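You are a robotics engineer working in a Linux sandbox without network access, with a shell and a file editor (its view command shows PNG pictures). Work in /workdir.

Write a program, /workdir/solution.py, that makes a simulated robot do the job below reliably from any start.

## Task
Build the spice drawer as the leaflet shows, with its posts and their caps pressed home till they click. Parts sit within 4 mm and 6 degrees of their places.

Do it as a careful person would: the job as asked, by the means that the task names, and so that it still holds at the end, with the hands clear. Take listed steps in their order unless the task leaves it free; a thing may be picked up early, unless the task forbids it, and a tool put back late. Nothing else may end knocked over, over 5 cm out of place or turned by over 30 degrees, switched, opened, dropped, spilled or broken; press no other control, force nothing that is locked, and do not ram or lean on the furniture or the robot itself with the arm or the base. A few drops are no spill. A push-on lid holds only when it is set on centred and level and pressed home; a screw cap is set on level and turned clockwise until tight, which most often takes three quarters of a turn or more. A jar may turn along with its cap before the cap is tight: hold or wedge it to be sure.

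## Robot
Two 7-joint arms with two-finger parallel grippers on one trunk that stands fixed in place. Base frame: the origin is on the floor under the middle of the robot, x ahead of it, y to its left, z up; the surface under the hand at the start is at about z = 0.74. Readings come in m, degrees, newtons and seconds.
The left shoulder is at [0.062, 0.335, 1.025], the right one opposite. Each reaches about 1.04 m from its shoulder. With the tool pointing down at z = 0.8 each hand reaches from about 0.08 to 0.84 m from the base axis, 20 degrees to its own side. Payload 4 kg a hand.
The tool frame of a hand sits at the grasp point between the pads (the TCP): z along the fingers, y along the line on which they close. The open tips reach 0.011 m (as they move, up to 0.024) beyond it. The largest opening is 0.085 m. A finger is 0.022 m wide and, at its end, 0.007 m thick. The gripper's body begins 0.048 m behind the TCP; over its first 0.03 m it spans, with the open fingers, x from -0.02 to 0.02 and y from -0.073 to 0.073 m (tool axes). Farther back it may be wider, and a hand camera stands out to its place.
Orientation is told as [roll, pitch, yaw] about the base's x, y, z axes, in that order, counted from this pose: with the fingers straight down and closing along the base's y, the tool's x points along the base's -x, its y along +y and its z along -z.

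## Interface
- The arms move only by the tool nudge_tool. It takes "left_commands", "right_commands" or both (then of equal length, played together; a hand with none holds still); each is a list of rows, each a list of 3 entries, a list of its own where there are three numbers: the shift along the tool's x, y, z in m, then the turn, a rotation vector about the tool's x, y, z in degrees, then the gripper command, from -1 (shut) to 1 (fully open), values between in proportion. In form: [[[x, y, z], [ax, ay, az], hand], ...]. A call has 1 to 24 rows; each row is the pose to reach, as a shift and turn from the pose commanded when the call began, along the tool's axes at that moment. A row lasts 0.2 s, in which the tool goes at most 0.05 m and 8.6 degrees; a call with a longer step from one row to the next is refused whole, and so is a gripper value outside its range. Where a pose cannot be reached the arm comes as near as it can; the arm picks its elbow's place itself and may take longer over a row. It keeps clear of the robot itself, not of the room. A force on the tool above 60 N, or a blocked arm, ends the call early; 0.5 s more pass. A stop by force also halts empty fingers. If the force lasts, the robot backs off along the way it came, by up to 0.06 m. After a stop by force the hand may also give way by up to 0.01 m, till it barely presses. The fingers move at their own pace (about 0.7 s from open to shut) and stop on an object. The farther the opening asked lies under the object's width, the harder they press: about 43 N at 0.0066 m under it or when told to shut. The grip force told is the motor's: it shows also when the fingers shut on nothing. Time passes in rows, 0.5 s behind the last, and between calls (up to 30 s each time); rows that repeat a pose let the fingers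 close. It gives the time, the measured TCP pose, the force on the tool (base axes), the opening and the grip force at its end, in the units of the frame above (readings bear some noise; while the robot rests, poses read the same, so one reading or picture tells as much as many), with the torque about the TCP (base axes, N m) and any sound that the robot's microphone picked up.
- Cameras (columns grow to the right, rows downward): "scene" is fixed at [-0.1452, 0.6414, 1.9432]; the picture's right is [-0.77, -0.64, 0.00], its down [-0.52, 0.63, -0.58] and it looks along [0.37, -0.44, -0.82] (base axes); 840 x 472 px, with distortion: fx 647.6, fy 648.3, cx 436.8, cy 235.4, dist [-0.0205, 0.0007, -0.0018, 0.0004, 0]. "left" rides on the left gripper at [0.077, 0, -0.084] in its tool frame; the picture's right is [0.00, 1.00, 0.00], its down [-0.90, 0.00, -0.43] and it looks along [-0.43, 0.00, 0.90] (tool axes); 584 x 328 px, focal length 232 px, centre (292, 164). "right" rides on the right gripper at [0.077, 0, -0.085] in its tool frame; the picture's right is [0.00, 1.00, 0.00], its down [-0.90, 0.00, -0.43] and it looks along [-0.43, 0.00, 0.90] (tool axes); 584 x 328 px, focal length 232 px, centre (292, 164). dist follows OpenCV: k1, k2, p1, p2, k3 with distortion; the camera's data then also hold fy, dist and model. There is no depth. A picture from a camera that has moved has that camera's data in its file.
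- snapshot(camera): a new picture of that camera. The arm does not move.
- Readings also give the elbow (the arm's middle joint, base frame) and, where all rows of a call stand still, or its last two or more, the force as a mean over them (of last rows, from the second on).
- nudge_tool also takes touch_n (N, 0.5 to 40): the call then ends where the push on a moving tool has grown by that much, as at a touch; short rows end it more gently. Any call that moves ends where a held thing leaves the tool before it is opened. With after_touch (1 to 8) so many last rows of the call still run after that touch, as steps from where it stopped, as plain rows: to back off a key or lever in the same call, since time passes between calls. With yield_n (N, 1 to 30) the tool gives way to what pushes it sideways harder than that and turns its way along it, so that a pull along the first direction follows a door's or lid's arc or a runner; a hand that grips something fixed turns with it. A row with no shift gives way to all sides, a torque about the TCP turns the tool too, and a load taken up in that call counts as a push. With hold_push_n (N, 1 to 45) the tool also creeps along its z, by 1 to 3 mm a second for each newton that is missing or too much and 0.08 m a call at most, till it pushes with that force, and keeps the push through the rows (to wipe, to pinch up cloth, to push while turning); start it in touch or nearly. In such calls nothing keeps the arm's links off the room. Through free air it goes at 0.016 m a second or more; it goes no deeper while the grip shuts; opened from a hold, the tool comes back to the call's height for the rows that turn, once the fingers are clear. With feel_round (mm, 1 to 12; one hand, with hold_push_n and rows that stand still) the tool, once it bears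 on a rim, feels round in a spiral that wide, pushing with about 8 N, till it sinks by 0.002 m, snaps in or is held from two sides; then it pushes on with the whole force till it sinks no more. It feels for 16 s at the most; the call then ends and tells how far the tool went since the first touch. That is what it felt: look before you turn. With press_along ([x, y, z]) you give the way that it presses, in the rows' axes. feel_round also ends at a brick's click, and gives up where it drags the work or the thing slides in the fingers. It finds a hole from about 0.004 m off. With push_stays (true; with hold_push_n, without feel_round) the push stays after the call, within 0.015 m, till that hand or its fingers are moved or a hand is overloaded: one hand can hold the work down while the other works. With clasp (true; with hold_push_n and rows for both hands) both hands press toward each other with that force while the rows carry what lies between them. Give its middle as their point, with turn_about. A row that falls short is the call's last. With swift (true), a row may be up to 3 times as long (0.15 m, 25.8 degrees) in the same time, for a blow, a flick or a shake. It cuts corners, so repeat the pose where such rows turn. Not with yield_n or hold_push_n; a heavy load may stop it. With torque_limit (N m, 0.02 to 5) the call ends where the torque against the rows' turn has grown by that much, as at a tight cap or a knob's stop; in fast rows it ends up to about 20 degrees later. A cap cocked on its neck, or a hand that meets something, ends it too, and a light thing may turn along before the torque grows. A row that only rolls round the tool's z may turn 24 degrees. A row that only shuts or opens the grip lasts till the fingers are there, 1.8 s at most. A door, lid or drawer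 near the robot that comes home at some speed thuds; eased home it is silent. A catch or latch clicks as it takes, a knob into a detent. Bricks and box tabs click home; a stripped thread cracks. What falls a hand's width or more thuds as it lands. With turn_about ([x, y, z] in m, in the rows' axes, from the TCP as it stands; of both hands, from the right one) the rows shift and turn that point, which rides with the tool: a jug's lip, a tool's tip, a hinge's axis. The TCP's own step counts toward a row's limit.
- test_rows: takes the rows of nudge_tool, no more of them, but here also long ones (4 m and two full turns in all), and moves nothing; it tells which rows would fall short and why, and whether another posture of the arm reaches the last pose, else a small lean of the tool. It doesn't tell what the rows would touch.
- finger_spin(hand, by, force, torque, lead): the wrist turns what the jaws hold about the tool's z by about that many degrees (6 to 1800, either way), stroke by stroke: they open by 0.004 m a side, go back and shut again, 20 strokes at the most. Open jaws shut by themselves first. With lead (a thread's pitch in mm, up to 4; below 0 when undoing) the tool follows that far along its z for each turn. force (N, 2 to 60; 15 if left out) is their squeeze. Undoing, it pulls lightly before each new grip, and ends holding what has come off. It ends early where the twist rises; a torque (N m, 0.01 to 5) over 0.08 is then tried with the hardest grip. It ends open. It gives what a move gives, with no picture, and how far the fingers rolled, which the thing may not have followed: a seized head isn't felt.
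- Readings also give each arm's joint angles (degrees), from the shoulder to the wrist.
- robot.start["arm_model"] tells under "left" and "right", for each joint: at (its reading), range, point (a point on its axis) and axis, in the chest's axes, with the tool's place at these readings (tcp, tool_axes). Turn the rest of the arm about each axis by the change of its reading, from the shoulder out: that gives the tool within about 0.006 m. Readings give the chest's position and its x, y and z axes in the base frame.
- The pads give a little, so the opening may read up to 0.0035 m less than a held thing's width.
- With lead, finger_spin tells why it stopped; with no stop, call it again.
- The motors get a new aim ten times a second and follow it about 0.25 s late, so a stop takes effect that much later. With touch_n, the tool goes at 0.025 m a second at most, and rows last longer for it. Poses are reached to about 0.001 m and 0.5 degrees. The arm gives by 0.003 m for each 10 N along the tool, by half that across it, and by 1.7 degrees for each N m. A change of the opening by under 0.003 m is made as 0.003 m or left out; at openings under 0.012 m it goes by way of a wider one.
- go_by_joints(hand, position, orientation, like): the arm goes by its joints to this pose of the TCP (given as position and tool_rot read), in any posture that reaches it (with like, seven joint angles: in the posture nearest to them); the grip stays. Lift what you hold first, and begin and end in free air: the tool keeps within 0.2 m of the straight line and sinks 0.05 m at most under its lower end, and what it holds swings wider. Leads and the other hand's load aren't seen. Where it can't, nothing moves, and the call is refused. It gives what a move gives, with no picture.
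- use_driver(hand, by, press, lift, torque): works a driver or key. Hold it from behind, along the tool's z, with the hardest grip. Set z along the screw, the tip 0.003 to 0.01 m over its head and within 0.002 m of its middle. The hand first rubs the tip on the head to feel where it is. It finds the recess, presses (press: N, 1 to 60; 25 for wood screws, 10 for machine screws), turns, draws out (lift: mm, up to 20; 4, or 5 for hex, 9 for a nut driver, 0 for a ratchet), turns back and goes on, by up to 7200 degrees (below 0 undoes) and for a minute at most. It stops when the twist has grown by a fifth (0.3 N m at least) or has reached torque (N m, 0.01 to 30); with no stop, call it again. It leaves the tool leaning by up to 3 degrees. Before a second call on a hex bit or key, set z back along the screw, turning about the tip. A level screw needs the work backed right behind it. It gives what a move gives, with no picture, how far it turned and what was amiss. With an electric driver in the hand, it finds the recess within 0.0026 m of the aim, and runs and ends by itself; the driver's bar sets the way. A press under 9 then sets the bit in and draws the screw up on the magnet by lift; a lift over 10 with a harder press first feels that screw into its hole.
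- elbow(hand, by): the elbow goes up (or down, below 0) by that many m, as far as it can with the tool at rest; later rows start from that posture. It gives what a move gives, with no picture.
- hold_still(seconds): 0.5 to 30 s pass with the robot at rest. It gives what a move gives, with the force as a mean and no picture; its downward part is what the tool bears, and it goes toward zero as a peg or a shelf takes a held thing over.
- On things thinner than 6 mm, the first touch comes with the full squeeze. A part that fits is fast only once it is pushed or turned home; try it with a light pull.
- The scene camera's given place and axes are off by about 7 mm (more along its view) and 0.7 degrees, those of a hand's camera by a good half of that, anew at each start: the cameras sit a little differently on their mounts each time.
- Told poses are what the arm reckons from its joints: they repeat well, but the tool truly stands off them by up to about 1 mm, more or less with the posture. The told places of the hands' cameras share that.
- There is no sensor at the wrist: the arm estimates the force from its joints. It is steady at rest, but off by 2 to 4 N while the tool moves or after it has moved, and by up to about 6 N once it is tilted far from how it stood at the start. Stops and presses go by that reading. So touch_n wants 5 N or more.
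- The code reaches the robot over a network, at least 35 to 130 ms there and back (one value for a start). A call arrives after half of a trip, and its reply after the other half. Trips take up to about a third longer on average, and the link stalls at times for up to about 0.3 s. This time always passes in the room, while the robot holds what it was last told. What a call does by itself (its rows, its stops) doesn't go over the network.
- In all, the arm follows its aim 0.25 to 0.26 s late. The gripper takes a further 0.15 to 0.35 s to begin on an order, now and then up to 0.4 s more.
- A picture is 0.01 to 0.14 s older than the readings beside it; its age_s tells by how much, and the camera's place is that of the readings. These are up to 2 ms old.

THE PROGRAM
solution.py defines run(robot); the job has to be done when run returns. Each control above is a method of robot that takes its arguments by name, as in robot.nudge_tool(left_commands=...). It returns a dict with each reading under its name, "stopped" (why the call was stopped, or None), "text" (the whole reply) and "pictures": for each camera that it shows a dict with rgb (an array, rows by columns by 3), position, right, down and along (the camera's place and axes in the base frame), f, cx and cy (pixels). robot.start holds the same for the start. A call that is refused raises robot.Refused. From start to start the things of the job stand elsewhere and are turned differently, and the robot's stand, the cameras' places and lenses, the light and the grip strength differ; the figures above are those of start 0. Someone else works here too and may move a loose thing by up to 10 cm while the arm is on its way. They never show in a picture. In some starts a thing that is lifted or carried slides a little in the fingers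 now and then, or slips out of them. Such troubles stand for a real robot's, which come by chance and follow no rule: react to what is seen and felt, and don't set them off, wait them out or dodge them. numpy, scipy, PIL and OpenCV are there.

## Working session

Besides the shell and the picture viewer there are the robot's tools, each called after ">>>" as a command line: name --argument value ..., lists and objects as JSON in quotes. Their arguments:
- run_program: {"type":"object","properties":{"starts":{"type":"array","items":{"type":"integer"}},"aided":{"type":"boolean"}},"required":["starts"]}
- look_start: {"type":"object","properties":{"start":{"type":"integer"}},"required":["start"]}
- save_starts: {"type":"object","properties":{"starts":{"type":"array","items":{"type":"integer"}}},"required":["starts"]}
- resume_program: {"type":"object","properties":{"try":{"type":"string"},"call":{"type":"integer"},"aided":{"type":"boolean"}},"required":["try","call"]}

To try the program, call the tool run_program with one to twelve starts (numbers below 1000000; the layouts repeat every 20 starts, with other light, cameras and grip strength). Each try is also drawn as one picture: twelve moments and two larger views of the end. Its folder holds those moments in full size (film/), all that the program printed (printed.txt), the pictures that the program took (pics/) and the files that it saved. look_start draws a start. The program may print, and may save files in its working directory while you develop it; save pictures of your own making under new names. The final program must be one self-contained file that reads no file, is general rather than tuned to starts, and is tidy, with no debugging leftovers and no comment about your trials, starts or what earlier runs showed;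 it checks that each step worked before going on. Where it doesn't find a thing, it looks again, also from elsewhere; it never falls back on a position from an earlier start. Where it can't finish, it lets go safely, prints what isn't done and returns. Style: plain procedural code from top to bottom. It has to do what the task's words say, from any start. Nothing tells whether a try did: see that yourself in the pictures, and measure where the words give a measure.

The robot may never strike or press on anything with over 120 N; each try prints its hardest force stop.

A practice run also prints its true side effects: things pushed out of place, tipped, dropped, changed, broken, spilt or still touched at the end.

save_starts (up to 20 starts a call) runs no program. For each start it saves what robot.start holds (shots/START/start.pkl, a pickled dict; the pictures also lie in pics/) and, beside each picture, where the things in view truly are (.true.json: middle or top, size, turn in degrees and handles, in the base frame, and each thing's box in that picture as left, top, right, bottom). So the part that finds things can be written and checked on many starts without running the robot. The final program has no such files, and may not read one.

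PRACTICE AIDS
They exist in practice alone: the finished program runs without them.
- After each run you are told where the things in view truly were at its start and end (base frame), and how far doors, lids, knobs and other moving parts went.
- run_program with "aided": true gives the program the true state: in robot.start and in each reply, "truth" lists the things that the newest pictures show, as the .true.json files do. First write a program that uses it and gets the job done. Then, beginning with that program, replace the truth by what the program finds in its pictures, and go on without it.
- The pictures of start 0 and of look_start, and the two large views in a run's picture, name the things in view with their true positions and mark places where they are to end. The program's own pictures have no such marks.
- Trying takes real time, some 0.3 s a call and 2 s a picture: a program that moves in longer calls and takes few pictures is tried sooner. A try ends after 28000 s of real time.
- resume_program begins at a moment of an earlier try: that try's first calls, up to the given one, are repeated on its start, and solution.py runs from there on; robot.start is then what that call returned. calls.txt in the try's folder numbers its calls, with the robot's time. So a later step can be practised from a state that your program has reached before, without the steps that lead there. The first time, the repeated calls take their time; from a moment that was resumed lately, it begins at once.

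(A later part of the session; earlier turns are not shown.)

```bash
cd /workdir && cat src/g_*.py
```

```text
# ---------------------------------------------------------------- the job


def start_up(robot):
    vars(world).update(robot=robot, reading=robot.start, parts=[], lost=[], fixed=[], missed=[], finds=[], held=None,
                       busy="left", clicked=False, searched=False, troubles=0, ceiling=SAFE_Z,
                       site=None, room=None, white={})
    world.aim = {hand: measured(hand) for hand in HANDS}
    world.asked = {hand: WIDE_OPEN for hand in HANDS}
    world.arms = {hand: arm_geometry(robot.start, hand) for hand in HANDS}
    world.camera_fix = {hand: np.eye(4) for hand in HANDS}


def take_stock():
    """Find the bottom, all parts, and what else is on the table."""
    views = []
    for hand in HANDS[::-1]:
        use_hand(hand)
        place, seen = survey(hand)
        views += seen
    if place[0, 1] < 0:
        place = place @ pose(turn=(0, 0, 180))
    world.parts = [changed(new_part("bottom", place), built=True)]
    region = place[:2, 3] + [[-0.32, -0.72], [0.4, 0.72]]
    for kind in COUNTS:
        find_upright(kind, views, region)
    map_table(views, region)


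def fitted_place(kind, place):
    """The dividers follow the ribs, wherever the front and the back have come to sit."""
    if "divider" not in kind or len(built("front", "back")) < 2:
        return place
    into = inverse(world.parts[0].place)
    front, back = ((into @ built(wall)[0].place)[0, 3] for wall in ("front", "back"))
    turn = -np.degrees((back - front) / (2 * HOLE_Y * MM)) * (kind == "short divider")
    return shifted(place, ((front + back) / 2, 0, 0)) @ pose(turn=(0, 0, turn))


def open_places():
    """The kinds and places that are still to be filled, in the leaflet's order, the far ones first."""
    return [(kind, fitted_place(kind, place)) for kind, places in STEPS
            for place in sorted(places, key=lambda place: -(world.parts[0].place @ place)[0, 3])
            if not any(gap_between(part.slot, place)[0] < 0.02 for part in built(kind))]


def seats_for(kind):
    return [place for other, place in open_places() if other == kind]


def find_in_seat(kind, views):
    """The pose of a part of this kind that has dropped right into one of its places; or None."""
    for seat in seats_for(kind):
        result = refit(new_part(kind, world.parts[0].place @ seat), views, np.array([4, 1, 4, 1]) * MM)
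        debug("  seat", kind, result.share, result.count)
        if result.share > 0.6 and result.count > 120:
            return result.place
    return None


def find_lost(views, point):
    """Bring the lost parts that the views show back among the known ones."""
    lines = lines_in_space(views) if world.lost else []
    for part in sorted(world.lost, key=lambda part: -part.shape.high[0]):
        place = find_in_seat(part.kind, views)
        if place is None and (place := find_anywhere(part, lines, views, point)) is None:
            continue
        world.lost = [other for other in world.lost if other is not part]
        sunk = TABLE_Z - transform(place, part.shape.corners)[:, 2].min()
        part = new_part(part.kind, raised(place, np.clip(sunk, 0, 2 * MM)))
        part.vague = is_astray(part) and np.linalg.norm((middle_of(part) - point)[:2]) > 0.06
        world.parts.append(part)
        world.finds.append(middle_of(part))
        debug("NOTE found", part.kind, middle_of(part), part.place[2, :3], yaw_of(part.place))
        for seat, turn in product(seats_for(part.kind), turns_alike(part.kind)):
            home = misfit(part, world.parts[0].place @ seat @ turn) < 4.5 * MM
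            if home and (part.kind not in CLICKING or world.clicked):
                count_as_built(part, seat @ turn)


def look_again(point):
    """Look closely round a point, and bring what is known of the drawer and the parts up to date."""
    hand = OTHER[world.held.hand] if world.held else "left" if point[1] > 0 else "right"
    use_hand(hand)
    set_fingers(hand, WIDE_OPEN)
    views, bottom = look_round(hand, point), world.parts[0]
    if len(views) < 3:
        return
    if gap_to(bottom, [[*point[:2], TABLE_Z]]) < 0.16:
        try:
            refit_drawer(views, bottom.place)
        except Trouble:
            refit_drawer(views, bottom.place, drawer_guess(views))
    find_lost(views, point)
    doubted = [part for part in world.parts[1:] if np.linalg.norm((middle_of(part) - point)[:2]) < 0.16
               and not (part.built and part.kind in CLICKING or world.held and world.held.part is part)]
    gone = [part for part in doubted if not (sits_well(part, views, 4 * MM) if part.built else is_there(part, views))]
    for part in gone:
        lose(part)
    if gone:
        find_lost(views, point)
    standing = all_but(world.held.part) if world.held else world.parts
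    world.ceiling = max(SAFE_Z, *(transform(part.place, part.shape.corners)[:, 2].max() + 0.014 for part in standing))


def search():
    """Look for the lost parts all over the table, first near where they were last."""
    last = middle_of(world.lost[0])
    spots = [np.array([x, y, TABLE_Z]) for x in (0.36, 0.52, 0.68) for y in np.arange(-0.54, 0.55, 0.18)]
    for spot in sorted([last, *spots], key=lambda spot: np.linalg.norm(spot - last)):
        if world.lost:
            look_again(spot)
    world.searched = True
    world.troubles += bool(world.lost)


def track_down(kind):
    """Search for what is lost, and see from nearer what has only been seen from aside."""
    if world.lost and not (world.searched and loose(kind)):
        search()
    for part in loose():
        if part.vague:
            lose(part)
            look_again(middle_of(part))


def is_off_site():
    return world.site is None or gap_between(world.site, world.parts[0].place)[0] > 0.013


def make_room(kind):
    """Settle the drawer's site, park the other kinds of parts that are in its way, and push it there."""
    if is_off_site():
        world.site = choose_site()
        debug("site", (world.site - world.parts[0].place)[:3, 3], yaw_of(world.site))
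        for part in loose():
            part.checked = False
    for part in loose():
        if part.kind != kind and not part.checked:
            if is_in_the_way(part):
                park(part)
            part.checked = True
    if is_off_site() and world.troubles < 3:
        push_drawer()
        look_again(world.site[:3, 3])


def build_in(kind):
    """Set one part of this kind into the drawer; one that has fallen goes first."""
    parts = [world.held.part] if world.held else list(filter(is_astray, loose(kind))) or loose(kind)
    for place in seats_for(kind):
        target = world.parts[0].place @ place
        if plan := cheapest(plan_delivery(part, target) for part in parts):
            break
    else:
        if parts and (world.troubles or is_astray(parts[0])):
            park(parts[0])
        raise Trouble(f"no {kind} can be brought to its place", world.parts[0].place[:3, 3])
    debug("BUILD", kind, plan.hand, plan.cost, plan.part.place[:2, 3], "to", target[:2, 3], "heading", heading_of(plan.source),
          "tilt", tilt_of(plan.source), plan.grasp.tool[:3, 3] * 1e3, plan.opening, "HANDOVER" if plan.taker else "")
    if world.held:
        world.held = plan
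    else:
        pick(plan)
    use_hand(plan.hand)
    if plan.taker:
        hand_over(plan)
    insert(world.held, place)


def stand_back():
    """Bring both hands up and away; only a part that is properly held stays in the fingers."""
    for hand in sorted(HANDS, key=lambda hand: hand == world.busy):
        if not holds(hand) and world.asked[hand] == SHUT:
            set_fingers(hand, min(opening_of(hand) + 0.01, WIDE_OPEN))
        rise(hand, aloft(world.aim[hand], world.held.grasp)[2, 3] if holds(hand) else world.ceiling + 0.04)
        go_to_rest(hand)


def next_step():
    """Do the next thing that is due."""
    if world.room is None:
        take_stock()
    if world.held and (world.troubles > 2 or world.held.part.kind != open_places()[0][0]):
        park(world.held.part)
    if not world.held:
        track_down(open_places()[0][0])
        make_room(open_places()[0][0])
    kind = open_places()[0][0]
    checkpoint()
    build_in(kind)
    if kind in ("front", "back") or not open_places():
        look_again(world.parts[0].place[:3, 3])


def assemble():
    """Go step by step; after a trouble stand back, look again and go on. Tells why it gave up."""
    reason = point = None
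    for _ in range(80):
        try:
            if reason:
                stand_back()
                if world.parts:
                    look_again(point)
            if world.parts and not open_places():
                return None
            next_step()
            reason, world.troubles = None, 0
        except (Trouble, ValueError, world.robot.Refused) as trouble:
            reason, point = (*trouble.args, measured(world.busy)[:3, 3])[:2]
            debug("TROUBLE", repr(trouble)[:8], reason, point)
            world.troubles += 1
            if world.troubles > 7:
                break
    return reason or "parts keep coming out of their places"


def wind_up():
    """Set down what is still held, on a free spot or else straight below, and bring the hands clear."""
    if world.held:
        with suppress(Trouble, world.robot.Refused):
            park(world.held.part)
    if plan := world.held:
        with suppress(Trouble, world.robot.Refused):
            move(plan.hand, raised(world.aim[plan.hand], TABLE_Z - world.aim[plan.hand][2, 3]), 0.004, touch=5)
            let_go(plan, passing_opening(plan))
    with suppress(Trouble, world.robot.Refused):
        stand_back()


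def run(robot):
    start_up(robot)
    reason = assemble()
    wind_up()
    if reason:
        missing = [f"{count - len(built(kind))} x {kind}" for kind, count in COUNTS.items() if count > len(built(kind))]
        print(f"Not done, because {reason}. Still to be set in: {', '.join(missing) or 'nothing'}.")
    else:
        print("The spice drawer is built.")
```

```bash
cd /workdir && cat src/b_*.py && cat t79.py && cat dbg.py && cat inj2.py && cat ck.py
```

```text
# ---------------------------------------------------------------- the arms

TOOL_AT_ZERO = np.diag([-1.0, 1.0, -1.0])
JOINT_SIGNS = {"left": np.array([-1, 1, 1, 1, 1, 1, 1]), "right": np.array([1, 1, -1, 1, -1, 1, -1])}
JOINT_LOW = np.array([-150, 5, -150, 10, -150, 15, -162])
JOINT_HIGH = np.array([150, 115, 150, 141, 150, 112, 162])
SWIVELS = np.arange(-20, 81, 10)
WIDE_OPEN = 85 * MM
SHUT = 0.0


class Trouble(Exception):
    """A step did not go as planned. It tells why, and may name a point to look at."""


def take_reply(reply):
    world.reading = reply
    world.clicked = world.clicked or any(
        "heard" in line and ("snap" in line or "click" in line) for line in reply["text"].split("\n"))
    return reply


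def measured(hand):
    result = np.eye(4)
    turn = Rotation.from_euler("xyz", world.reading[hand + "_tool_rot"], degrees=True)
    result[:3, :3] = turn.as_matrix() @ TOOL_AT_ZERO
    result[:3, 3] = world.reading[hand + "_position"]
    return result


def opening_of(hand):
    return world.reading[hand + "_gripper_width"]


def force_on(hand):
    return np.array(world.reading[hand + "_force"])


def arm_geometry(start, hand):
    """Shoulder, and the lengths of upper arm, forearm and hand."""
    model = start["arm_model"][hand]
    points = np.array([*model["point"], model["tcp"]])
    shoulder = np.array(start["chest position"]) + [points[0, 0], points[0, 1], points[1, 2]]
    return shoulder, np.linalg.norm(points[[3, 5, 7]] - points[[1, 3, 5]], axis=1)


def postures(hand, tool):
    """Joint angles for a tool pose at several places of the elbow, and how strained each is."""
    shoulder, (upper, fore, palm) = world.arms[hand]
    axis = tool[:3, 3] - palm * tool[:3, 2] - shoulder
    span = np.linalg.norm(axis)
    if not 0.26 < span < upper + fore - 0.006:
        return np.zeros((1, 7)), np.array([np.inf])
    axis /= span
    along = (upper ** 2 - fore ** 2 + span ** 2) / (2 * span)
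    up = np.array([0, 0, 1]) - axis * axis[2]
    up /= np.linalg.norm(up)
    swivel = np.radians(SWIVELS)[:, None]
    elbow = along * axis + np.sqrt(upper ** 2 - along ** 2) * (
        np.cos(swivel) * up + np.sin(swivel) * np.cross(up, axis) * SIDE[hand])
    links = elbow / upper, (span * axis - elbow) / fore
    hinge = np.cross(*links)
    hinge /= np.linalg.norm(hinge, axis=1, keepdims=True)
    frames = [np.stack([np.cross(hinge, link), hinge, link], axis=2) for link in links]
    wrist = frames[1].transpose(0, 2, 1) @ tool[:3, :3] @ np.diag([-1, -1, 1])
    bend = np.degrees(np.arccos((links[0] * links[1]).sum(1)))
    joints = np.column_stack([ball_angles(frames[0]), bend, ball_angles(wrist)])
    excess = np.maximum(JOINT_LOW - joints, joints - JOINT_HIGH)
    strain = ((SWIVELS - 25) / 60) ** 2 + ((np.maximum(excess + 20, 0) / 20) ** 2).sum(1)
    return joints * JOINT_SIGNS[hand], np.where(excess.max(1) > 0, np.inf, strain)


def ball_angles(frames):
    """The z-y-z angles of rotation matrices."""
    return np.degrees(np.column_stack([np.arctan2(frames[:, 1, 2], frames[:, 0, 2]),
                                       np.arccos(np.clip(frames[:, 2, 2], -1, 1)),
                                       np.arctan2(frames[:, 2, 1], -frames[:, 2, 0])]))


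def tools_at(hand, joints):
    """The tool's poses for rows of joint angles."""
    shoulder, lengths = world.arms[hand]
    tools, frames = np.tile(pose(shoulder), (len(joints), 1, 1)), Rotation.identity()
    for axes, angles, length in zip(("ZYZ", "Y", "ZYZ"), np.hsplit(joints * JOINT_SIGNS[hand], [3, 4]), lengths):
        frames = frames * Rotation.from_euler(axes, angles, degrees=True)
        tools[:, :3, 3] += frames.apply([0, 0, length])
    tools[:, :3, :3] = frames.as_matrix() @ np.diag([-1, -1, 1])
    return tools


def best_posture(hand, tool):
    joints, strains = postures(hand, tool)
    return joints[strains.argmin()], strains.min()


def strain_at(hand, tool):
    return best_posture(hand, tool)[1]


def holds(hand):
    return world.held is not None and world.held.hand == hand


def grips(plan):
    return plan.grasp.width - 3.5 * MM < opening_of(plan.hand) < plan.grasp.width + 2 * MM


def check_hold():
    """Follow the part that is held, and notice when it has slipped out."""
    if plan := world.held:
        plan.part.place = measured(plan.hand) @ inverse(plan.grasp.tool)
        if not grips(plan):
            world.held = None
            lose(plan.part)
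            raise Trouble(f"the {plan.part.kind} has slipped out", middle_of(plan.part))


def follow(hand, path, touch=None, **options):
    """Run the tool through these poses. Tells whether it went all the way."""
    grip = float(np.clip(2 * world.asked[hand] / WIDE_OPEN - 1, -1, 1))
    options.update({"touch_n": touch} if touch else {})
    for first in range(0, len(path), 24):
        start, poses = world.aim[hand], path[first:first + 24]
        steps = [inverse(start) @ goal for goal in poses]
        rows = [[step[:3, 3].tolist(), turn_of(step).tolist(), grip] for step in steps]
        reply = take_reply(world.robot.nudge_tool(**{hand + "_commands": rows}, **options))
        stopped = reply["stopped"] or "out of reach" in reply["text"]
        world.aim[hand] = measured(hand) if stopped else poses[-1]
        if "on the row's line" in (reply["stopped"] or ""):
            line = poses[-1][:3, 3] - start[:3, 3]
            share = (measured(hand)[:3, 3] - start[:3, 3]) @ line / max(line @ line, 1e-12)
            on_line = shifted(poses[-1], (share - 1) * line)
            if gap_between(on_line, measured(hand))[0] < 2 * MM:  # else the hand has given way
                world.aim[hand] = on_line
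        check_hold()
        if stopped:
            return False
    return True


def line_to(start, goal, step):
    distance, angle = gap_between(start, goal)
    count = max(1, int(np.ceil(max(distance / step, angle / 7.5))))
    turn = turn_of(inverse(start) @ goal)
    return [shifted(start @ pose(turn=turn * share), (goal[:3, 3] - start[:3, 3]) * share)
            for share in np.arange(1, count + 1) / count]


def move(hand, goal, step=0.035, touch=None):
    return follow(hand, line_to(world.aim[hand], goal, step), touch)


def set_fingers(hand, opening):
    world.asked[hand] = opening
    follow(hand, [world.aim[hand]])


def go_by_joints(hand, goal, joints):
    turn = Rotation.from_matrix(goal[:3, :3] @ TOOL_AT_ZERO).as_euler("xyz", degrees=True)
    try:
        reply = take_reply(world.robot.go_by_joints(
            hand=hand, position=goal[:3, 3].tolist(), orientation=turn.tolist(), like=joints.tolist()))
    except world.robot.Refused:
        return
    world.aim[hand] = measured(hand) if reply["stopped"] else goal
    check_hold()
    if reply["stopped"]:
        raise Trouble(reply["stopped"])


def glide(hand, goal, joints, splits=3):
    """Go by the joints; where the hand or its load would sag or swing out, by way of a better midpoint."""
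    way = np.linspace(world.reading[hand + "_joint angles"], joints, 9)
    tools = tools_at(hand, way)
    corners = corners_with(world.held.grasp) if holds(hand) else box_corners(hand_boxes(opening_of(hand)))
    lows = np.array([transform(tool, corners)[:, 2].min() for tool in tools])
    swing = ((tools[0] + tools[-1]) / 2 - tools[4])[:3, 3] * [1, 1, 0]
    if splits and (lows.min() < min(lows[0], lows[-1], world.ceiling) - 4 * MM or np.linalg.norm(swing) > 0.03):
        for share in (1, 0.5, 0):
            middle = raised(shifted(tools[4], share * swing), max((lows[0] + lows[-1]) / 2 + 0.01 - lows[4], 0))
            choices, strains = postures(hand, middle)
            changes = np.abs(choices - way[4]).max(1) + strains
            if changes.min() < 45:
                glide(hand, middle, choices[changes.argmin()], splits - 1)
                return glide(hand, goal, joints, splits - 1)
    go_by_joints(hand, goal, joints)


def route(hand, start, goal):
    """Even steps from start to goal, turning the way round that suits the arm best."""
    turn = (heading_of(goal) - heading_of(start)) % 360
    routes = []
    for swing in (turn, turn - 360):
        lean = turn_of(inverse(start) @ pose(turn=(0, 0, -swing)) @ goal)
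        shift = goal[:3, 3] - start[:3, 3]
        count = int(max(np.linalg.norm(shift) / 0.2, abs(swing) / 40, np.linalg.norm(lean) / 40)) + 1
        steps = [pose(turn=(0, 0, swing * share)) @ start @ pose(turn=lean * share)
                 for share in np.arange(1, count + 1) / count]
        for index, step in enumerate(steps, 1):
            step[:3, 3] = start[:3, 3] + shift * index / count
        joints, strains = zip(*(best_posture(hand, step) for step in [start, *steps]))
        jump = np.abs(np.diff(joints, axis=0)).max()
        routes.append((min(max(strains[1:]), 20) + abs(swing) / 360 + max(jump - 120, 0) / 20, steps))
    return min(routes, key=lambda entry: entry[0])[1]


def travel(hand, goal):
    """Go through free air, in a good posture all the way, with a load above all else."""
    for step in route(hand, world.aim[hand], goal):
        if holds(hand):
            step = max(step, aloft(step, world.held.grasp), key=lambda tool: tool[2, 3])
        joints, strain = best_posture(hand, step)
        if np.isfinite(strain):
            glide(hand, step, joints)
    if gap_between(world.aim[hand], step)[0] > MM and not move(hand, step):
        raise Trouble("a place is out of reach")
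from ck import *
import core
seen={}
for d in sorted(glob.glob('runs/03[2-9]_start*'))[::-1]:
    n=int(d.split('start')[1])%20; c=sorted(glob.glob(d+'/ck_*.pkl'))
    if c and n not in seen and int(c[0][-8:-4])<140: seen[n]=c[0]
for n in sorted(seen):
    restore(seen[n]); print('layout',n,seen[n],world.parts[0].place[:2,3],round(yaw_of(world.parts[0].place)))
    world.site=choose_site()
    if gap_between(world.site,world.parts[0].place)[0]>0.013:
        p=plan_push(); print('   PUSH',p and (p.hand,round(p.cost,2),p.shift,round(heading_of(p.source)),round(tilt_of(p.source)),p.source[:3,3]*1e3))
import pickle, traceback, sys, base64, zlib
LOG=[];PICS=[];TRUTH=[]
def note(tag,part):
    LOG.append(dict(tag=tag,kind=part.kind,place=part.place.copy(),time=world.reading['time'],n=len(PICS),truth=TRUTH[-1] if TRUTH else None))
def take_view(h):
    r=world.robot.snapshot(camera=h); pic=r['pictures'][h]
    if r.get('truth'): TRUTH.append(r['truth'])
    PICS.append(dict(hand=h,tag='',pic={**pic,'rgb':cv2.imencode('.png',np.uint8(pic['rgb']))[1]},read={k:v for k,v in world.reading.items() if k!='pictures'},truth=r.get('truth'),
       parts=[(p.kind,p.place.copy(),p.built) for p in world.parts],held=world.held and (world.held.part.kind,world.held.hand,world.held.grasp.tool.copy())))
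    return make_view(h,pic)
class Proxy:
    def __init__(s,robot,n=0): s.r=robot; s.start=robot.start; s.Refused=robot.Refused; s.n=n; s.f=open('replies.txt','w')
    def __getattr__(s,name):
        def call(**k):
            try: r=getattr(s.r,name)(**k)
            except s.Refused as e:
                print(s.n,name,'REFUSED',str(e)[:200],k.get('hand'),np.round(k.get('position',0),3),np.round(k.get('like',0)),file=s.f); raise
            s.n+=1
            if name!='snapshot':
                h=k.get('hand') or ('left' if 'left_commands' in k else 'right')
                heard=[l for l in r['text'].split('\n') if 'heard' in l]
                print(s.n,r['time'],name[:5],h,r[h+'_position'],r[h+'_force'],r[h+'_moment'],r[h+'_gripper_width'],r[h+'_finger_force'],np.int32(r[h+'_joint angles']),r['stopped'] or '',*heard,file=s.f)
                if r['stopped'] and 'touch_n' not in k or any('snap' not in l for l in heard) or 'left the tool' in (r['stopped'] or ''): print('   !!',s.n,r['time'],r['stopped'],heard)
            return r
        return call
def checkpoint():
    d={k:v for k,v in vars(world).items() if k not in('robot','reading')}
    d['last_view']={h:SimpleNamespace(**{**vars(v),'rgb':np.zeros(v.rgb.shape,np.uint8),'edges':None}) for h,v in world.last_view.items()}
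    open('ck_%04d.pkl'%world.robot.n,'wb').write(zlib.compress(pickle.dumps(d))); print('CK',world.robot.n,world.reading['time'])
RESUME=None
def run(robot):
    np.set_printoptions(suppress=True,precision=2,linewidth=200)
    out=sys.stdout; sys.stdout=open('debug.txt','w'); msg='DONE'
    try:
        if RESUME:
            vars(world).update(pickle.loads(zlib.decompress(base64.b64decode(RESUME[1]))))
            world.robot=Proxy(robot,RESUME[0]); world.reading=robot.start
            for p in world.parts: p.shape=SHAPES[p.kind]; p.vague=getattr(p,"vague",is_astray(p) and not p.built)
            world.searched=getattr(world,"searched",False); world.finds=getattr(world,"finds",[])
            if 'left_position' not in world.reading or True: take_reply(world.robot.hold_still(seconds=0.5))
            resumed()
        else:
            start_up(Proxy(robot)); job()
    except Exception as e:
        traceback.print_exc(file=sys.stdout); msg='FAILED '+repr(e)
    sys.stdout.close(); sys.stdout=out; world.robot.f.close()
    print(msg,sum(p.built for p in world.parts))
    for i in range(0,len(PICS),90): pickle.dump(PICS[i:i+90],open('log_%02d.pkl'%(i//90),'wb'))
    pickle.dump(dict(log=[],notes=LOG,fix=world.camera_fix,white=world.white,start={k:v for k,v in robot.start.items() if k!='pictures'}),open('log.pkl','wb'))
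def job():
    reason = assemble()
    wind_up()
    if reason: raise RuntimeError(reason)
def resumed(): job()
# practice harness: lets go of parts above and in their guides
_look=look_at_hold; INJ=SimpleNamespace(rng=None)
def look_at_hold(plan,near,guided=False):
    _look(plan,near,guided)
    if INJ.rng is None:
        s=world.robot.start; INJ.rng=np.random.default_rng(int(abs(s['left_position'][0]*1e4+s['right_position'][1]*1e6))+SEED)
        INJ.when={int(n):int(INJ.rng.integers(0,3 if 4<n<17 else 2)) for n in INJ.rng.choice(20,NDROP,replace=False)+1}
    n=len(built())
    if n in INJ.when:
        INJ.when[n]-=1
        if INJ.when[n]<0:
            del INJ.when[n]; h=plan.hand
            world.robot.nudge_tool(**{h+'_commands':[[[0,0,0],[0,0,0],min(1,2*(opening_of(h)+0.005)/WIDE_OPEN-1)]]})
            world.robot.nudge_tool(**{h+'_commands':[[[0,0,-0.04],[0,0,0],min(1,2*(opening_of(h)+0.005)/WIDE_OPEN-1)]]})
            world.aim[h]=world.aim[h]@pose((0,0,-0.04))
            debug('NOTE INJECT',plan.part.kind,(plan.part.place[2,3]-near[2,3])*1e3,middle_of(plan.part))
            follow(h,[world.aim[h]])
SEED=2; NDROP=5
# offline planning from a checkpoint
from lg import *
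import zlib
def restore(f):
    vars(world).update(pickle.loads(zlib.decompress(open(f,'rb').read())))
    for p in world.parts: p.shape=SHAPES[p.kind]
    world.reading={'time':0,'left_gripper_width':.085,'right_gripper_width':.085}
def tell(plan):
    if not plan: return print('NONE')
    print(plan.hand,'cost %.1f face %d w %.0f open %.0f tilt %.0f roll %.2f'%(plan.cost,plan.grasp.face,plan.grasp.width*1e3,plan.opening*1e3,tilt_of(plan.source),plan.source[2,1]),plan.grasp.tool[:3,3]*1e3,'lean',plan.lean,'HAND' if plan.taker else '')
if __name__=='__main__':
  for f in sys.argv[1:]:
    restore(f); kind,place=open_places()[0]
    for part in filter(is_astray,loose()):
        t=time.time(); o=pick_options(part); print(part.kind,middle_of(part),part.place[2,:3],'low %.4f'%transform(part.place,part.shape.corners)[:,2].min(),len(o),len(with_room(o,room_at_source,obstacles(all_but(part)))),end=' ')
        if part.kind==kind: tell(plan_delivery(part,world.parts[0].place@place))
        print('%.1fs'%(time.time()-t))
```

```bash
cd /workdir && cat src/a_*.py && cat src/d_stray.py
```

```text
"""Build the spice drawer of the leaflet.

Both hand cameras are calibrated on the drawer's bottom, the parts are found by fitting
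their edges to the pictures, and each part is looked at again before it is gripped, in the
fingers, and in its place. Poses are 4x4 matrices in the base frame, in metres.
"""
from contextlib import suppress
from functools import cache
from itertools import combinations, product
from types import SimpleNamespace

import cv2
import numpy as np
from scipy.spatial.transform import Rotation

MM = 0.001
HANDS = ("left", "right")
OTHER = {"left": "right", "right": "left"}
SIDE = {"left": 1, "right": -1}

world = SimpleNamespace(last_view={})  # all that is known about the robot and the table; filled by run


# ---------------------------------------------------------------- poses


def pose(position=(0, 0, 0), turn=(0, 0, 0)):
    """A pose from a position and a rotation vector in degrees."""
    result = np.eye(4)
    result[:3, :3] = Rotation.from_rotvec(np.array(turn, float), degrees=True).as_matrix()
    result[:3, 3] = position
    return result


def flat_pose(x, y, z, yaw=0.0):
    return pose((x, y, z), (0, 0, yaw))


def tool_pose(position, heading, tilt):
    """The camera sits on the side of heading; the fingers lean that way by tilt."""
    result = pose(position, (0, 0, heading)) @ pose(turn=(0, -tilt, 0))
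    return result @ np.diag([1.0, -1.0, -1.0, 1.0])


def shifted(start, shift):
    result = start.copy()
    result[:3, 3] += shift
    return result


def raised(start, height):
    return shifted(start, (0, 0, height))


def backed_off(tool):
    return tool @ pose((0, 0, -0.11))


def unit(vectors):
    return vectors / np.linalg.norm(vectors, axis=-1, keepdims=True)


def inverse(of):
    return np.linalg.inv(of)


def middle_of(part):
    return transform(part.place, (part.shape.low + part.shape.high) / 2)


def transform(by, points):
    return points @ by[:3, :3].T + by[:3, 3]


def turn_of(matrix):
    return Rotation.from_matrix(matrix[:3, :3]).as_rotvec(degrees=True)


def yaw_of(matrix):
    return np.degrees(np.arctan2(matrix[1, 0], matrix[0, 0]))


def heading_of(tool):
    return np.degrees(np.arctan2(tool[0, 1], -tool[1, 1]))


def tilt_of(tool):
    return np.degrees(np.arctan2(tool[2, 0], -tool[2, 2]))


def gap_between(first, second):
    """Distance and angle between two poses."""
    step = inverse(first) @ second
    return np.linalg.norm(step[:3, 3]), np.linalg.norm(turn_of(step))


QUARTER_TURNS = [pose(turn=turn) for turn in Rotation.create_group("O").as_rotvec(degrees=True)]
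FACES = [pose(turn=turn) for turn in (  # each brings another face of a part to the top
    (0, 0, 0), (90, 0, 0), (-90, 0, 0), (0, 90, 0), (0, -90, 0), (180, 0, 0))]


# ---------------------------------------------------------------- shapes
# A shape is a set of boxes (low corner, high corner) and points along its edges. A part's
# frame has x along its length and z up, with the origin in the middle of its seat.


def box(x, y, z):
    """A box from three spans in mm; a single number is a half width."""
    spans = [(-span, span) if np.isscalar(span) else sorted(span) for span in (x, y, z)]
    return np.array(spans, float).T * MM


def box_distance(points, boxes):
    """Signed distance of each point to each box."""
    beyond = np.maximum(boxes[:, 0] - points[:, None], points[:, None] - boxes[:, 1])
    return np.linalg.norm(np.maximum(beyond, 0), axis=2) + np.minimum(beyond.max(axis=2), 0)


def box_corners(boxes):
    upper = np.array(list(product((False, True), repeat=3)))
    return np.where(upper, boxes[:, 1, None], boxes[:, 0, None]).reshape(-1, 3)


def box_edges(boxes, count):
    """Points on all edges of the boxes, and the edges' directions."""
    points, directions = [], []
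    for corners, axis, first, second in product(boxes, range(3), (0, 1), (0, 1)):
        shares = count(corners[1, axis] - corners[0, axis])
        line = np.empty((len(shares), 3))
        line[:, axis] = corners[0, axis] + shares * (corners[1, axis] - corners[0, axis])
        line[:, axis - 1] = corners[first, axis - 1]
        line[:, axis - 2] = corners[second, axis - 2]
        points.append(line)
        directions.append(np.tile(np.eye(3)[axis], (len(line), 1)))
    return np.vstack(points), np.vstack(directions)


def shares_for_seeing(length):
    count = int(np.ceil(1.2 * np.sqrt(length / MM))) * (length > 2 * MM)
    return (np.arange(count) + 1) / (count + 1)


def shares_for_touching(length):
    return np.linspace(0, 1, int(length / (5 * MM)) + 2)


def make_shape(boxes, hull=None, holes=()):
    """The boxes give edges and hide things; the hull is what can be hit, its first box the body."""
    solid = np.array(boxes)
    points, directions = box_edges(solid, shares_for_seeing)
    across = np.roll(directions, 1, axis=1), np.roll(directions, 2, axis=1)
    filled = sum(box_distance(points + 0.2 * MM * (a * across[0] + b * across[1]), solid).min(1) < 0
                 for a, b in product((-1, 1), repeat=2))
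    points, directions = points[filled == 1], directions[filled == 1]
    if holes:
        rims, rim_directions = box_edges(holes, shares_for_seeing)
        top = rims[:, 2] > -0.1 * MM
        points = np.vstack([points, rims[top]])
        directions = np.vstack([directions, rim_directions[top]])
    hull = solid if hull is None else np.array(hull)
    return SimpleNamespace(boxes=solid, points=points, directions=directions, hull=hull,
                           outline=box_edges(hull, shares_for_touching)[0], corners=box_corners(hull),
                           low=hull[:, 0].min(0), high=hull[:, 1].max(0))


HOLE_X, HOLE_Y, PITCH = 136, 86, 65
CORNERS = list(product((-1, 1), repeat=2))
RIBS = [box((x + 3 * side, x + 7.5 * side), (3, 8), (0, 58))
        for x in (-PITCH, 0, PITCH) for side in (-1, 1)]
RIB_HULLS = [box((x - 10, x + 10), (3, 8), (0, 62)) for x in (-PITCH, 0, PITCH)]
LONG_WALL = box(130, 3, (0, 66))
HANDLE = box(38, (-23, -3), (32, 42))

SHAPES = {
    "bottom": make_shape(
        [box(152, 102, (-16, 0))],
        holes=[box((a * HOLE_X - 6.35, a * HOLE_X + 6.35), (b * HOLE_Y - 6.35, b * HOLE_Y + 6.35),
                   (-14, 0)) for a, b in CORNERS]),
    "post": make_shape(
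        [box((3.6 * a, 12 * a), (3.6 * b, 12 * b), (0, 90.5)) for a, b in CORNERS]
        + [box((4.9 * a, 10.7 * a), (4.9 * b, 10.7 * b), (90.5, 92)) for a, b in CORNERS]
        + [box(6, 6, (-11, 0)), box(2.8, 2.8, (0, 92))],
        hull=[box(12, 12, (0, 92)), box(6, 6, (-12, 0))]),
    "front": make_shape([LONG_WALL, *RIBS], hull=[LONG_WALL, *RIB_HULLS, HANDLE]),
    "back": make_shape([LONG_WALL, *RIBS], hull=[LONG_WALL, *RIB_HULLS]),
    "side": make_shape([box(80, 3, (0, 66))]),
    "short divider": make_shape(
        [box((3, 82), 2.5, (0, 58)), box((-82, -3), 2.5, (0, 58)), box(3, 2.5, (0, 29))],
        hull=[box(82, 2.5, (0, 58))]),
    "long divider": make_shape(
        [box(131.5, 2.5, (29, 58))]
        + [box((a * start, a * end), 2.5, (0, 29))
           for a in (-1, 1) for start, end in ((3, PITCH - 3), (PITCH + 3, 131.5))],
        hull=[box(131.5, 2.5, (0, 58))]),
    "long rail": make_shape(
        [box(122, 7, (0, 14)), box((122, 130), 3, (0, 14)), box((-130, -122), 3, (0, 14))]),
    "short rail": make_shape(
        [box(72, 7, (0, 14)), box((72, 80), 3, (0, 14)), box((-80, -72), 3, (0, 14))]),
    "cap": make_shape([box(15.35, 15.35, (0, 14))], holes=[box(12.35, 12.35, (-1, 0))]),
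}

FINGER_HALF_WIDTH = 11 * MM
CAMERA_IN_TOOL = np.array([77, 0, -85]) * MM
CAMERA_VIEW = np.array([-0.43, 0, 0.903])


def finger_reach(opening):
    """How far the finger tips reach beyond the TCP."""
    return np.sqrt((57 * MM) ** 2 - (opening / 2 - 5.5 * MM) ** 2) - 32.7 * MM


@cache
def hand_boxes(opening):
    """The hand in its tool frame; the first two boxes are the pads."""
    half, tip = opening / 2 / MM, finger_reach(opening) / MM
    fingers = [(11, half, half + 7, tip, tip - 38),
               (12, half + 2, half + 13, tip - 6, tip - 38),
               (18, half, half + 31, tip - 39, tip - 58),
               (20, 0.3 * half + 2, 0.7 * half + 46, tip - 56, tip - 75),
               (20, 0, 0.3 * half + 63, tip - 72, -100)]
    return np.array(
        [box(width, (side * inner, side * outer), (low, high))
         for width, inner, outer, low, high in fingers for side in (-1, 1)]
        + [box(20, 42, (-100, -48)), box(39, 42, (-200, -98)), box((-61, -30), 18, (-119, -79)),
           box((58, 108), 22, (-116, -80)), box((30, 100), 46, (-170, -105)),
           box(55, 55, (-330, -200))])


def debug(*what):
    print("%6.1f" % world.reading["time"], *(each if isinstance(each, (str, bool)) else np.round(each, 3) for each in what))


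# ---------------------------------------------------------------- finding what has fallen or been moved


def straight_edges(view):
    """The rays to both ends of each straight edge in the picture."""
    logs = np.log(view.rgb + 25)
    detector = cv2.createLineSegmentDetector(scale=1.0, quant=1.5)
    found = []
    for channel in (100 * logs.mean(2) - 320, 250 * (logs[..., 0] - logs[..., 1]) + 100):
        lines = detector.detect(np.uint8(np.clip(cv2.GaussianBlur(channel, (0, 0), 0.8), 0, 255)))[0]
        found += [] if lines is None else list(lines.reshape(-1, 2, 2))
    ends = np.array([line for line in found if np.linalg.norm(line[0] - line[1]) > 14]).reshape(-1, 2, 2)
    return np.dstack([(ends - view.centre) / view.focal, np.ones((len(ends), 2))]) @ camera_of(view)[:3, :3].T


def support_along(view, points, directions, blur=0):
    """How clearly the view shows edges at these points (any array of them) that run these ways."""
    local = np.float32(transform(inverse(camera_of(view)), points))
    ways = np.float32(directions @ camera_of(view)[:3, :3])
    slope = local[..., :2] / np.maximum(local[..., 2:], MM)
    x, y = np.moveaxis(ways[..., :2] - slope * ways[..., 2:], -1, 0)
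    pixels = (slope * view.focal + view.centre).reshape(-1, 2)
    rows = np.resize(pixels, (len(pixels) // 1000 + 1, 1000, 2))
    field = sample(cv2.GaussianBlur(view.edges, (0, 0), blur) if blur else view.edges, rows)
    field = field.reshape(-1, 2)[:len(pixels)].reshape(slope.shape)
    return (field[..., 0] * (y * y - x * x) - field[..., 1] * 2 * x * y) / (x * x + y * y + 0.01)


def lines_in_space(views):
    """The ends of the straight edges that several views agree on and that no known part explains."""
    seen = [(camera_of(view)[:3, 3], straight_edges(view)) for view in views]
    lines, scores = [], []
    for eye, rays in seen:
        eyes = np.vstack([np.tile(other, (len(each), 1)) for other, each in seen if each is not rays]) - eye
        others = np.vstack([each for _, each in seen if each is not rays])
        planes = unit(np.cross(others[:, 0], others[:, 1]))
        offsets = (planes * eyes).sum(1)
        for pair in rays:
            ends = (offsets[:, None] / (planes @ pair.T + 1e-12))[..., None] * pair
            middles = ends.mean(1) - eyes
            between = (np.cross(others[:, 0], middles) * np.cross(middles, others[:, 1])).sum(1) > 0
            over_table = (np.abs(eye[2] + ends[..., 2] - TABLE_Z - 0.098) < 0.102).all(1)
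            ends = eye + ends[between & over_table & (np.abs(offsets) > 0.025)]
            if len(ends):
                points = np.linspace(ends[:, 0], ends[:, 1], 10, axis=1)[:, 1:-1]
                ways = unit(ends[:, 1:] - ends[:, :1])
                score = np.mean([support_along(view, points, ways) for view in views], axis=(0, 2))
                lines.append(ends[score.argmax()])
                scores.append(score.max())
    lines, scores, kept = np.reshape(lines, (-1, 2, 3)), np.array(scores), []
    for place, boxes in blockers_but():
        points = transform(inverse(place), np.linspace(lines[:, 0], lines[:, 1], 5).reshape(-1, 3))
        scores[(box_distance(points, boxes).min(1) < 2.5 * MM).reshape(5, -1).mean(0) > 0.7] = 0
    while scores.max(initial=0) > 0.25:
        start, end = lines[scores.argmax()]
        kept.append((start, end))
        in_line = np.linalg.norm(np.cross(lines - start, unit(end - start)), axis=2).max(1) < 2 * MM
        near = np.linalg.norm(lines.mean(1) - (start + end) / 2, axis=1) < np.linalg.norm(end - start)
        scores[in_line & near] = 0
    return kept


def outline_scores(half, places, views):
    """For each pose of a box about its middle, how well the edges that face the views match them."""
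    points, directions = box_edges([np.array([-half, half])], lambda length: np.arange(0.1, 1, 0.2))
    faces = np.sign(points) * (1 - directions)
    turns, middles = places[:, :3, :3].transpose(0, 2, 1), places[:, None, :3, 3]
    total, count = 0, 0
    for view in views:
        eyes = np.einsum("nij,nkj->nki", turns, camera_of(view)[:3, 3] - middles)
        facing = (faces * eyes > half).any(2) * np.sqrt(directions @ half)
        total += (facing * support_along(view, points @ turns + middles, directions @ turns)).sum(1)
        count += facing.sum(1)
    return total / count


def boxes_on(start, end, half, views):
    """The best poses of a box, long along its x, that has this line as an edge; each with its score."""
    along = Rotation.align_vectors([unit(end - start)], [[1, 0, 0]])[0].as_rotvec(degrees=True)
    count = int(6.3 * np.linalg.norm(half[1:]) / (1.5 * MM)) + 12
    rolls = np.tile(np.eye(4), (count, 1, 1))
    rolls[:, :3, :3] = Rotation.from_rotvec(np.arange(count)[:, None] * [2 * np.pi / count, 0, 0]).as_matrix()
    places = np.concatenate([pose((start + end) / 2, along) @ rolls @ pose(half * [0, 1, side]) for side in (-1, 1)])
    sunk = places[:, 2, 3] - np.abs(places[:, 2, 1:3]) @ half[1:] < TABLE_Z - 4 * MM
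    scores = outline_scores(half, places, views) - sunk
    scores[(scores < np.roll(scores, 1)) | (scores < np.roll(scores, -1))] = -1
    play = abs(half[0] - np.linalg.norm(end - start) / 2) + 6 * MM
    slides = np.array([pose((shift, 0, 0)) for shift in np.arange(-play, play, 1.5 * MM)])
    for place in places[scores.argsort()[-5:]]:
        scores = outline_scores(half, place @ slides, views)
        yield scores.max(), place @ slides[scores.argmax()]


def settle(shape, place, frame, views, slide):
    """Correct a pose in all ways, searching so far along the frame's x."""
    result = fit([(shape, place)], frame, views, blockers_but(), [slide, 0, 0, 0, 0, 0], [3 * MM] * 3 + [5] * 3, 1)
    result.place, result.frame = result.motion @ place, result.motion @ frame
    return result


def colour_match(kind, half, place, views):
    """How much the faces that a box shows to the views have the colour of this kind of part."""
    if kind == "post":  # its bare metal mirrors whatever is near
        return 0.5
    spots = np.array([spot for spot in product((-1, -0.6, 0, 0.6, 1), repeat=3) if (np.abs(spot) == 1).sum() == 1])
    points, blockers = transform(place, spots * half), [*blockers_but(), (place, np.array([[-half, half]]))]
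    total, count = 0, 1e-9
    for view in views:
        pixels = project(view, points)[0]
        areas = (np.abs(spots) == 1) @ (1 / half) * (in_picture(view, pixels) & ~hidden(view, points, blockers))
        total += areas @ likeness(kind, sample(view.rgb, pixels[None])[0] / world.white[view.hand], 0.8)
        count += areas.sum()
    return total / count


def plausibility(part, place):
    """A part falls the shortest way, and more often the right way up."""
    shifts = transform(place, part.shape.corners) - transform(part.place, part.shape.corners)
    shifts[:, 2] -= shifts[:, 2].mean()
    return 10 * place[2, 2] - 0.2 * np.linalg.norm(shifts, axis=1).mean() / MM


def find_anywhere(part, lines, views, point):
    """The pose of a lost part near the point, from the lines that could be its long edges; or None."""
    body = part.shape.hull[0]
    half = np.sort(body[1] - body[0])[::-1] / 2
    plain = make_shape([np.array([-half, half])])
    guesses = [guess for start, end in lines if 0.4 < np.linalg.norm(end - start) / half[0] < 2.4
               for guess in boxes_on(start, end, half, views)]
    places = []
    for _, place in sorted(guesses, key=lambda guess: -guess[0]):
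        if len(places) < 20 and not overlaps(plain, place, 0) and all(
                gap_between(place, other)[0] > 4 * MM for other in places):
            places.append(place)
    boxes = [settle(plain, place, place, views, 0) for place in places]
    flips = [turn @ pose(-body.mean(0)) for turn in QUARTER_TURNS
             if np.allclose(np.abs(turn[:3, :3] @ (body[1] - body[0])), 2 * half)]
    best, least = None, 0.17 - 0.01 * min(world.troubles, 4)
    for each in sorted(boxes, key=lambda result: -result.merit)[:4]:
        result = max((settle(part.shape, each.place @ flip, each.place, views, 10 * MM) for flip in flips),
                     key=lambda result: result.merit + plausibility(part, result.place))
        quality = (result.share * outline_scores(half, result.frame[None], views)[0]
                   * colour_match(part.kind, half, result.frame, views) ** 0.25
                   * np.exp(-(np.linalg.norm(result.frame[:2, 3] - point[:2]) / 0.25) ** 2)
                   * 0.85 ** sum(np.linalg.norm(result.frame[:3, 3] - spot) < 0.01 for spot in world.finds))
        debug("  candidate", part.kind, quality, result.share, result.frame[:3, 3], result.place[2, :3])
        if quality > least and not overlaps(plain, result.frame, 0):
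            best, least = result.place, quality
    return best


def drawer_guess(views):
    """The motion on the table after which the drawer's edges best match the views."""
    bottom, parts = world.parts[0].place, built()
    seen = []
    for view in views[::2]:
        points, directions = visible_edges(view, [(part.shape, part.place) for part in parts], [])
        step = len(points) // 250 + 1
        seen.append((view, points[::step], directions[::step]))
    shifts = np.array(list(product(*[np.arange(-0.125, 0.126, 0.005)] * 2, [0])))
    guesses = []
    for yaw in range(-30, 31, 2):
        turn = moved_by(bottom, np.array([0, 0, 0, 0, 0, yaw]))
        total = sum(support_along(view, transform(turn, points) + shifts[:, None], ways @ turn[:3, :3].T, 1.5).sum(1)
                    for view, points, ways in seen)
        guesses.append((total.max(), shifted(turn, shifts[total.argmax()])))
    return max(guesses, key=lambda guess: guess[0])[1]
```

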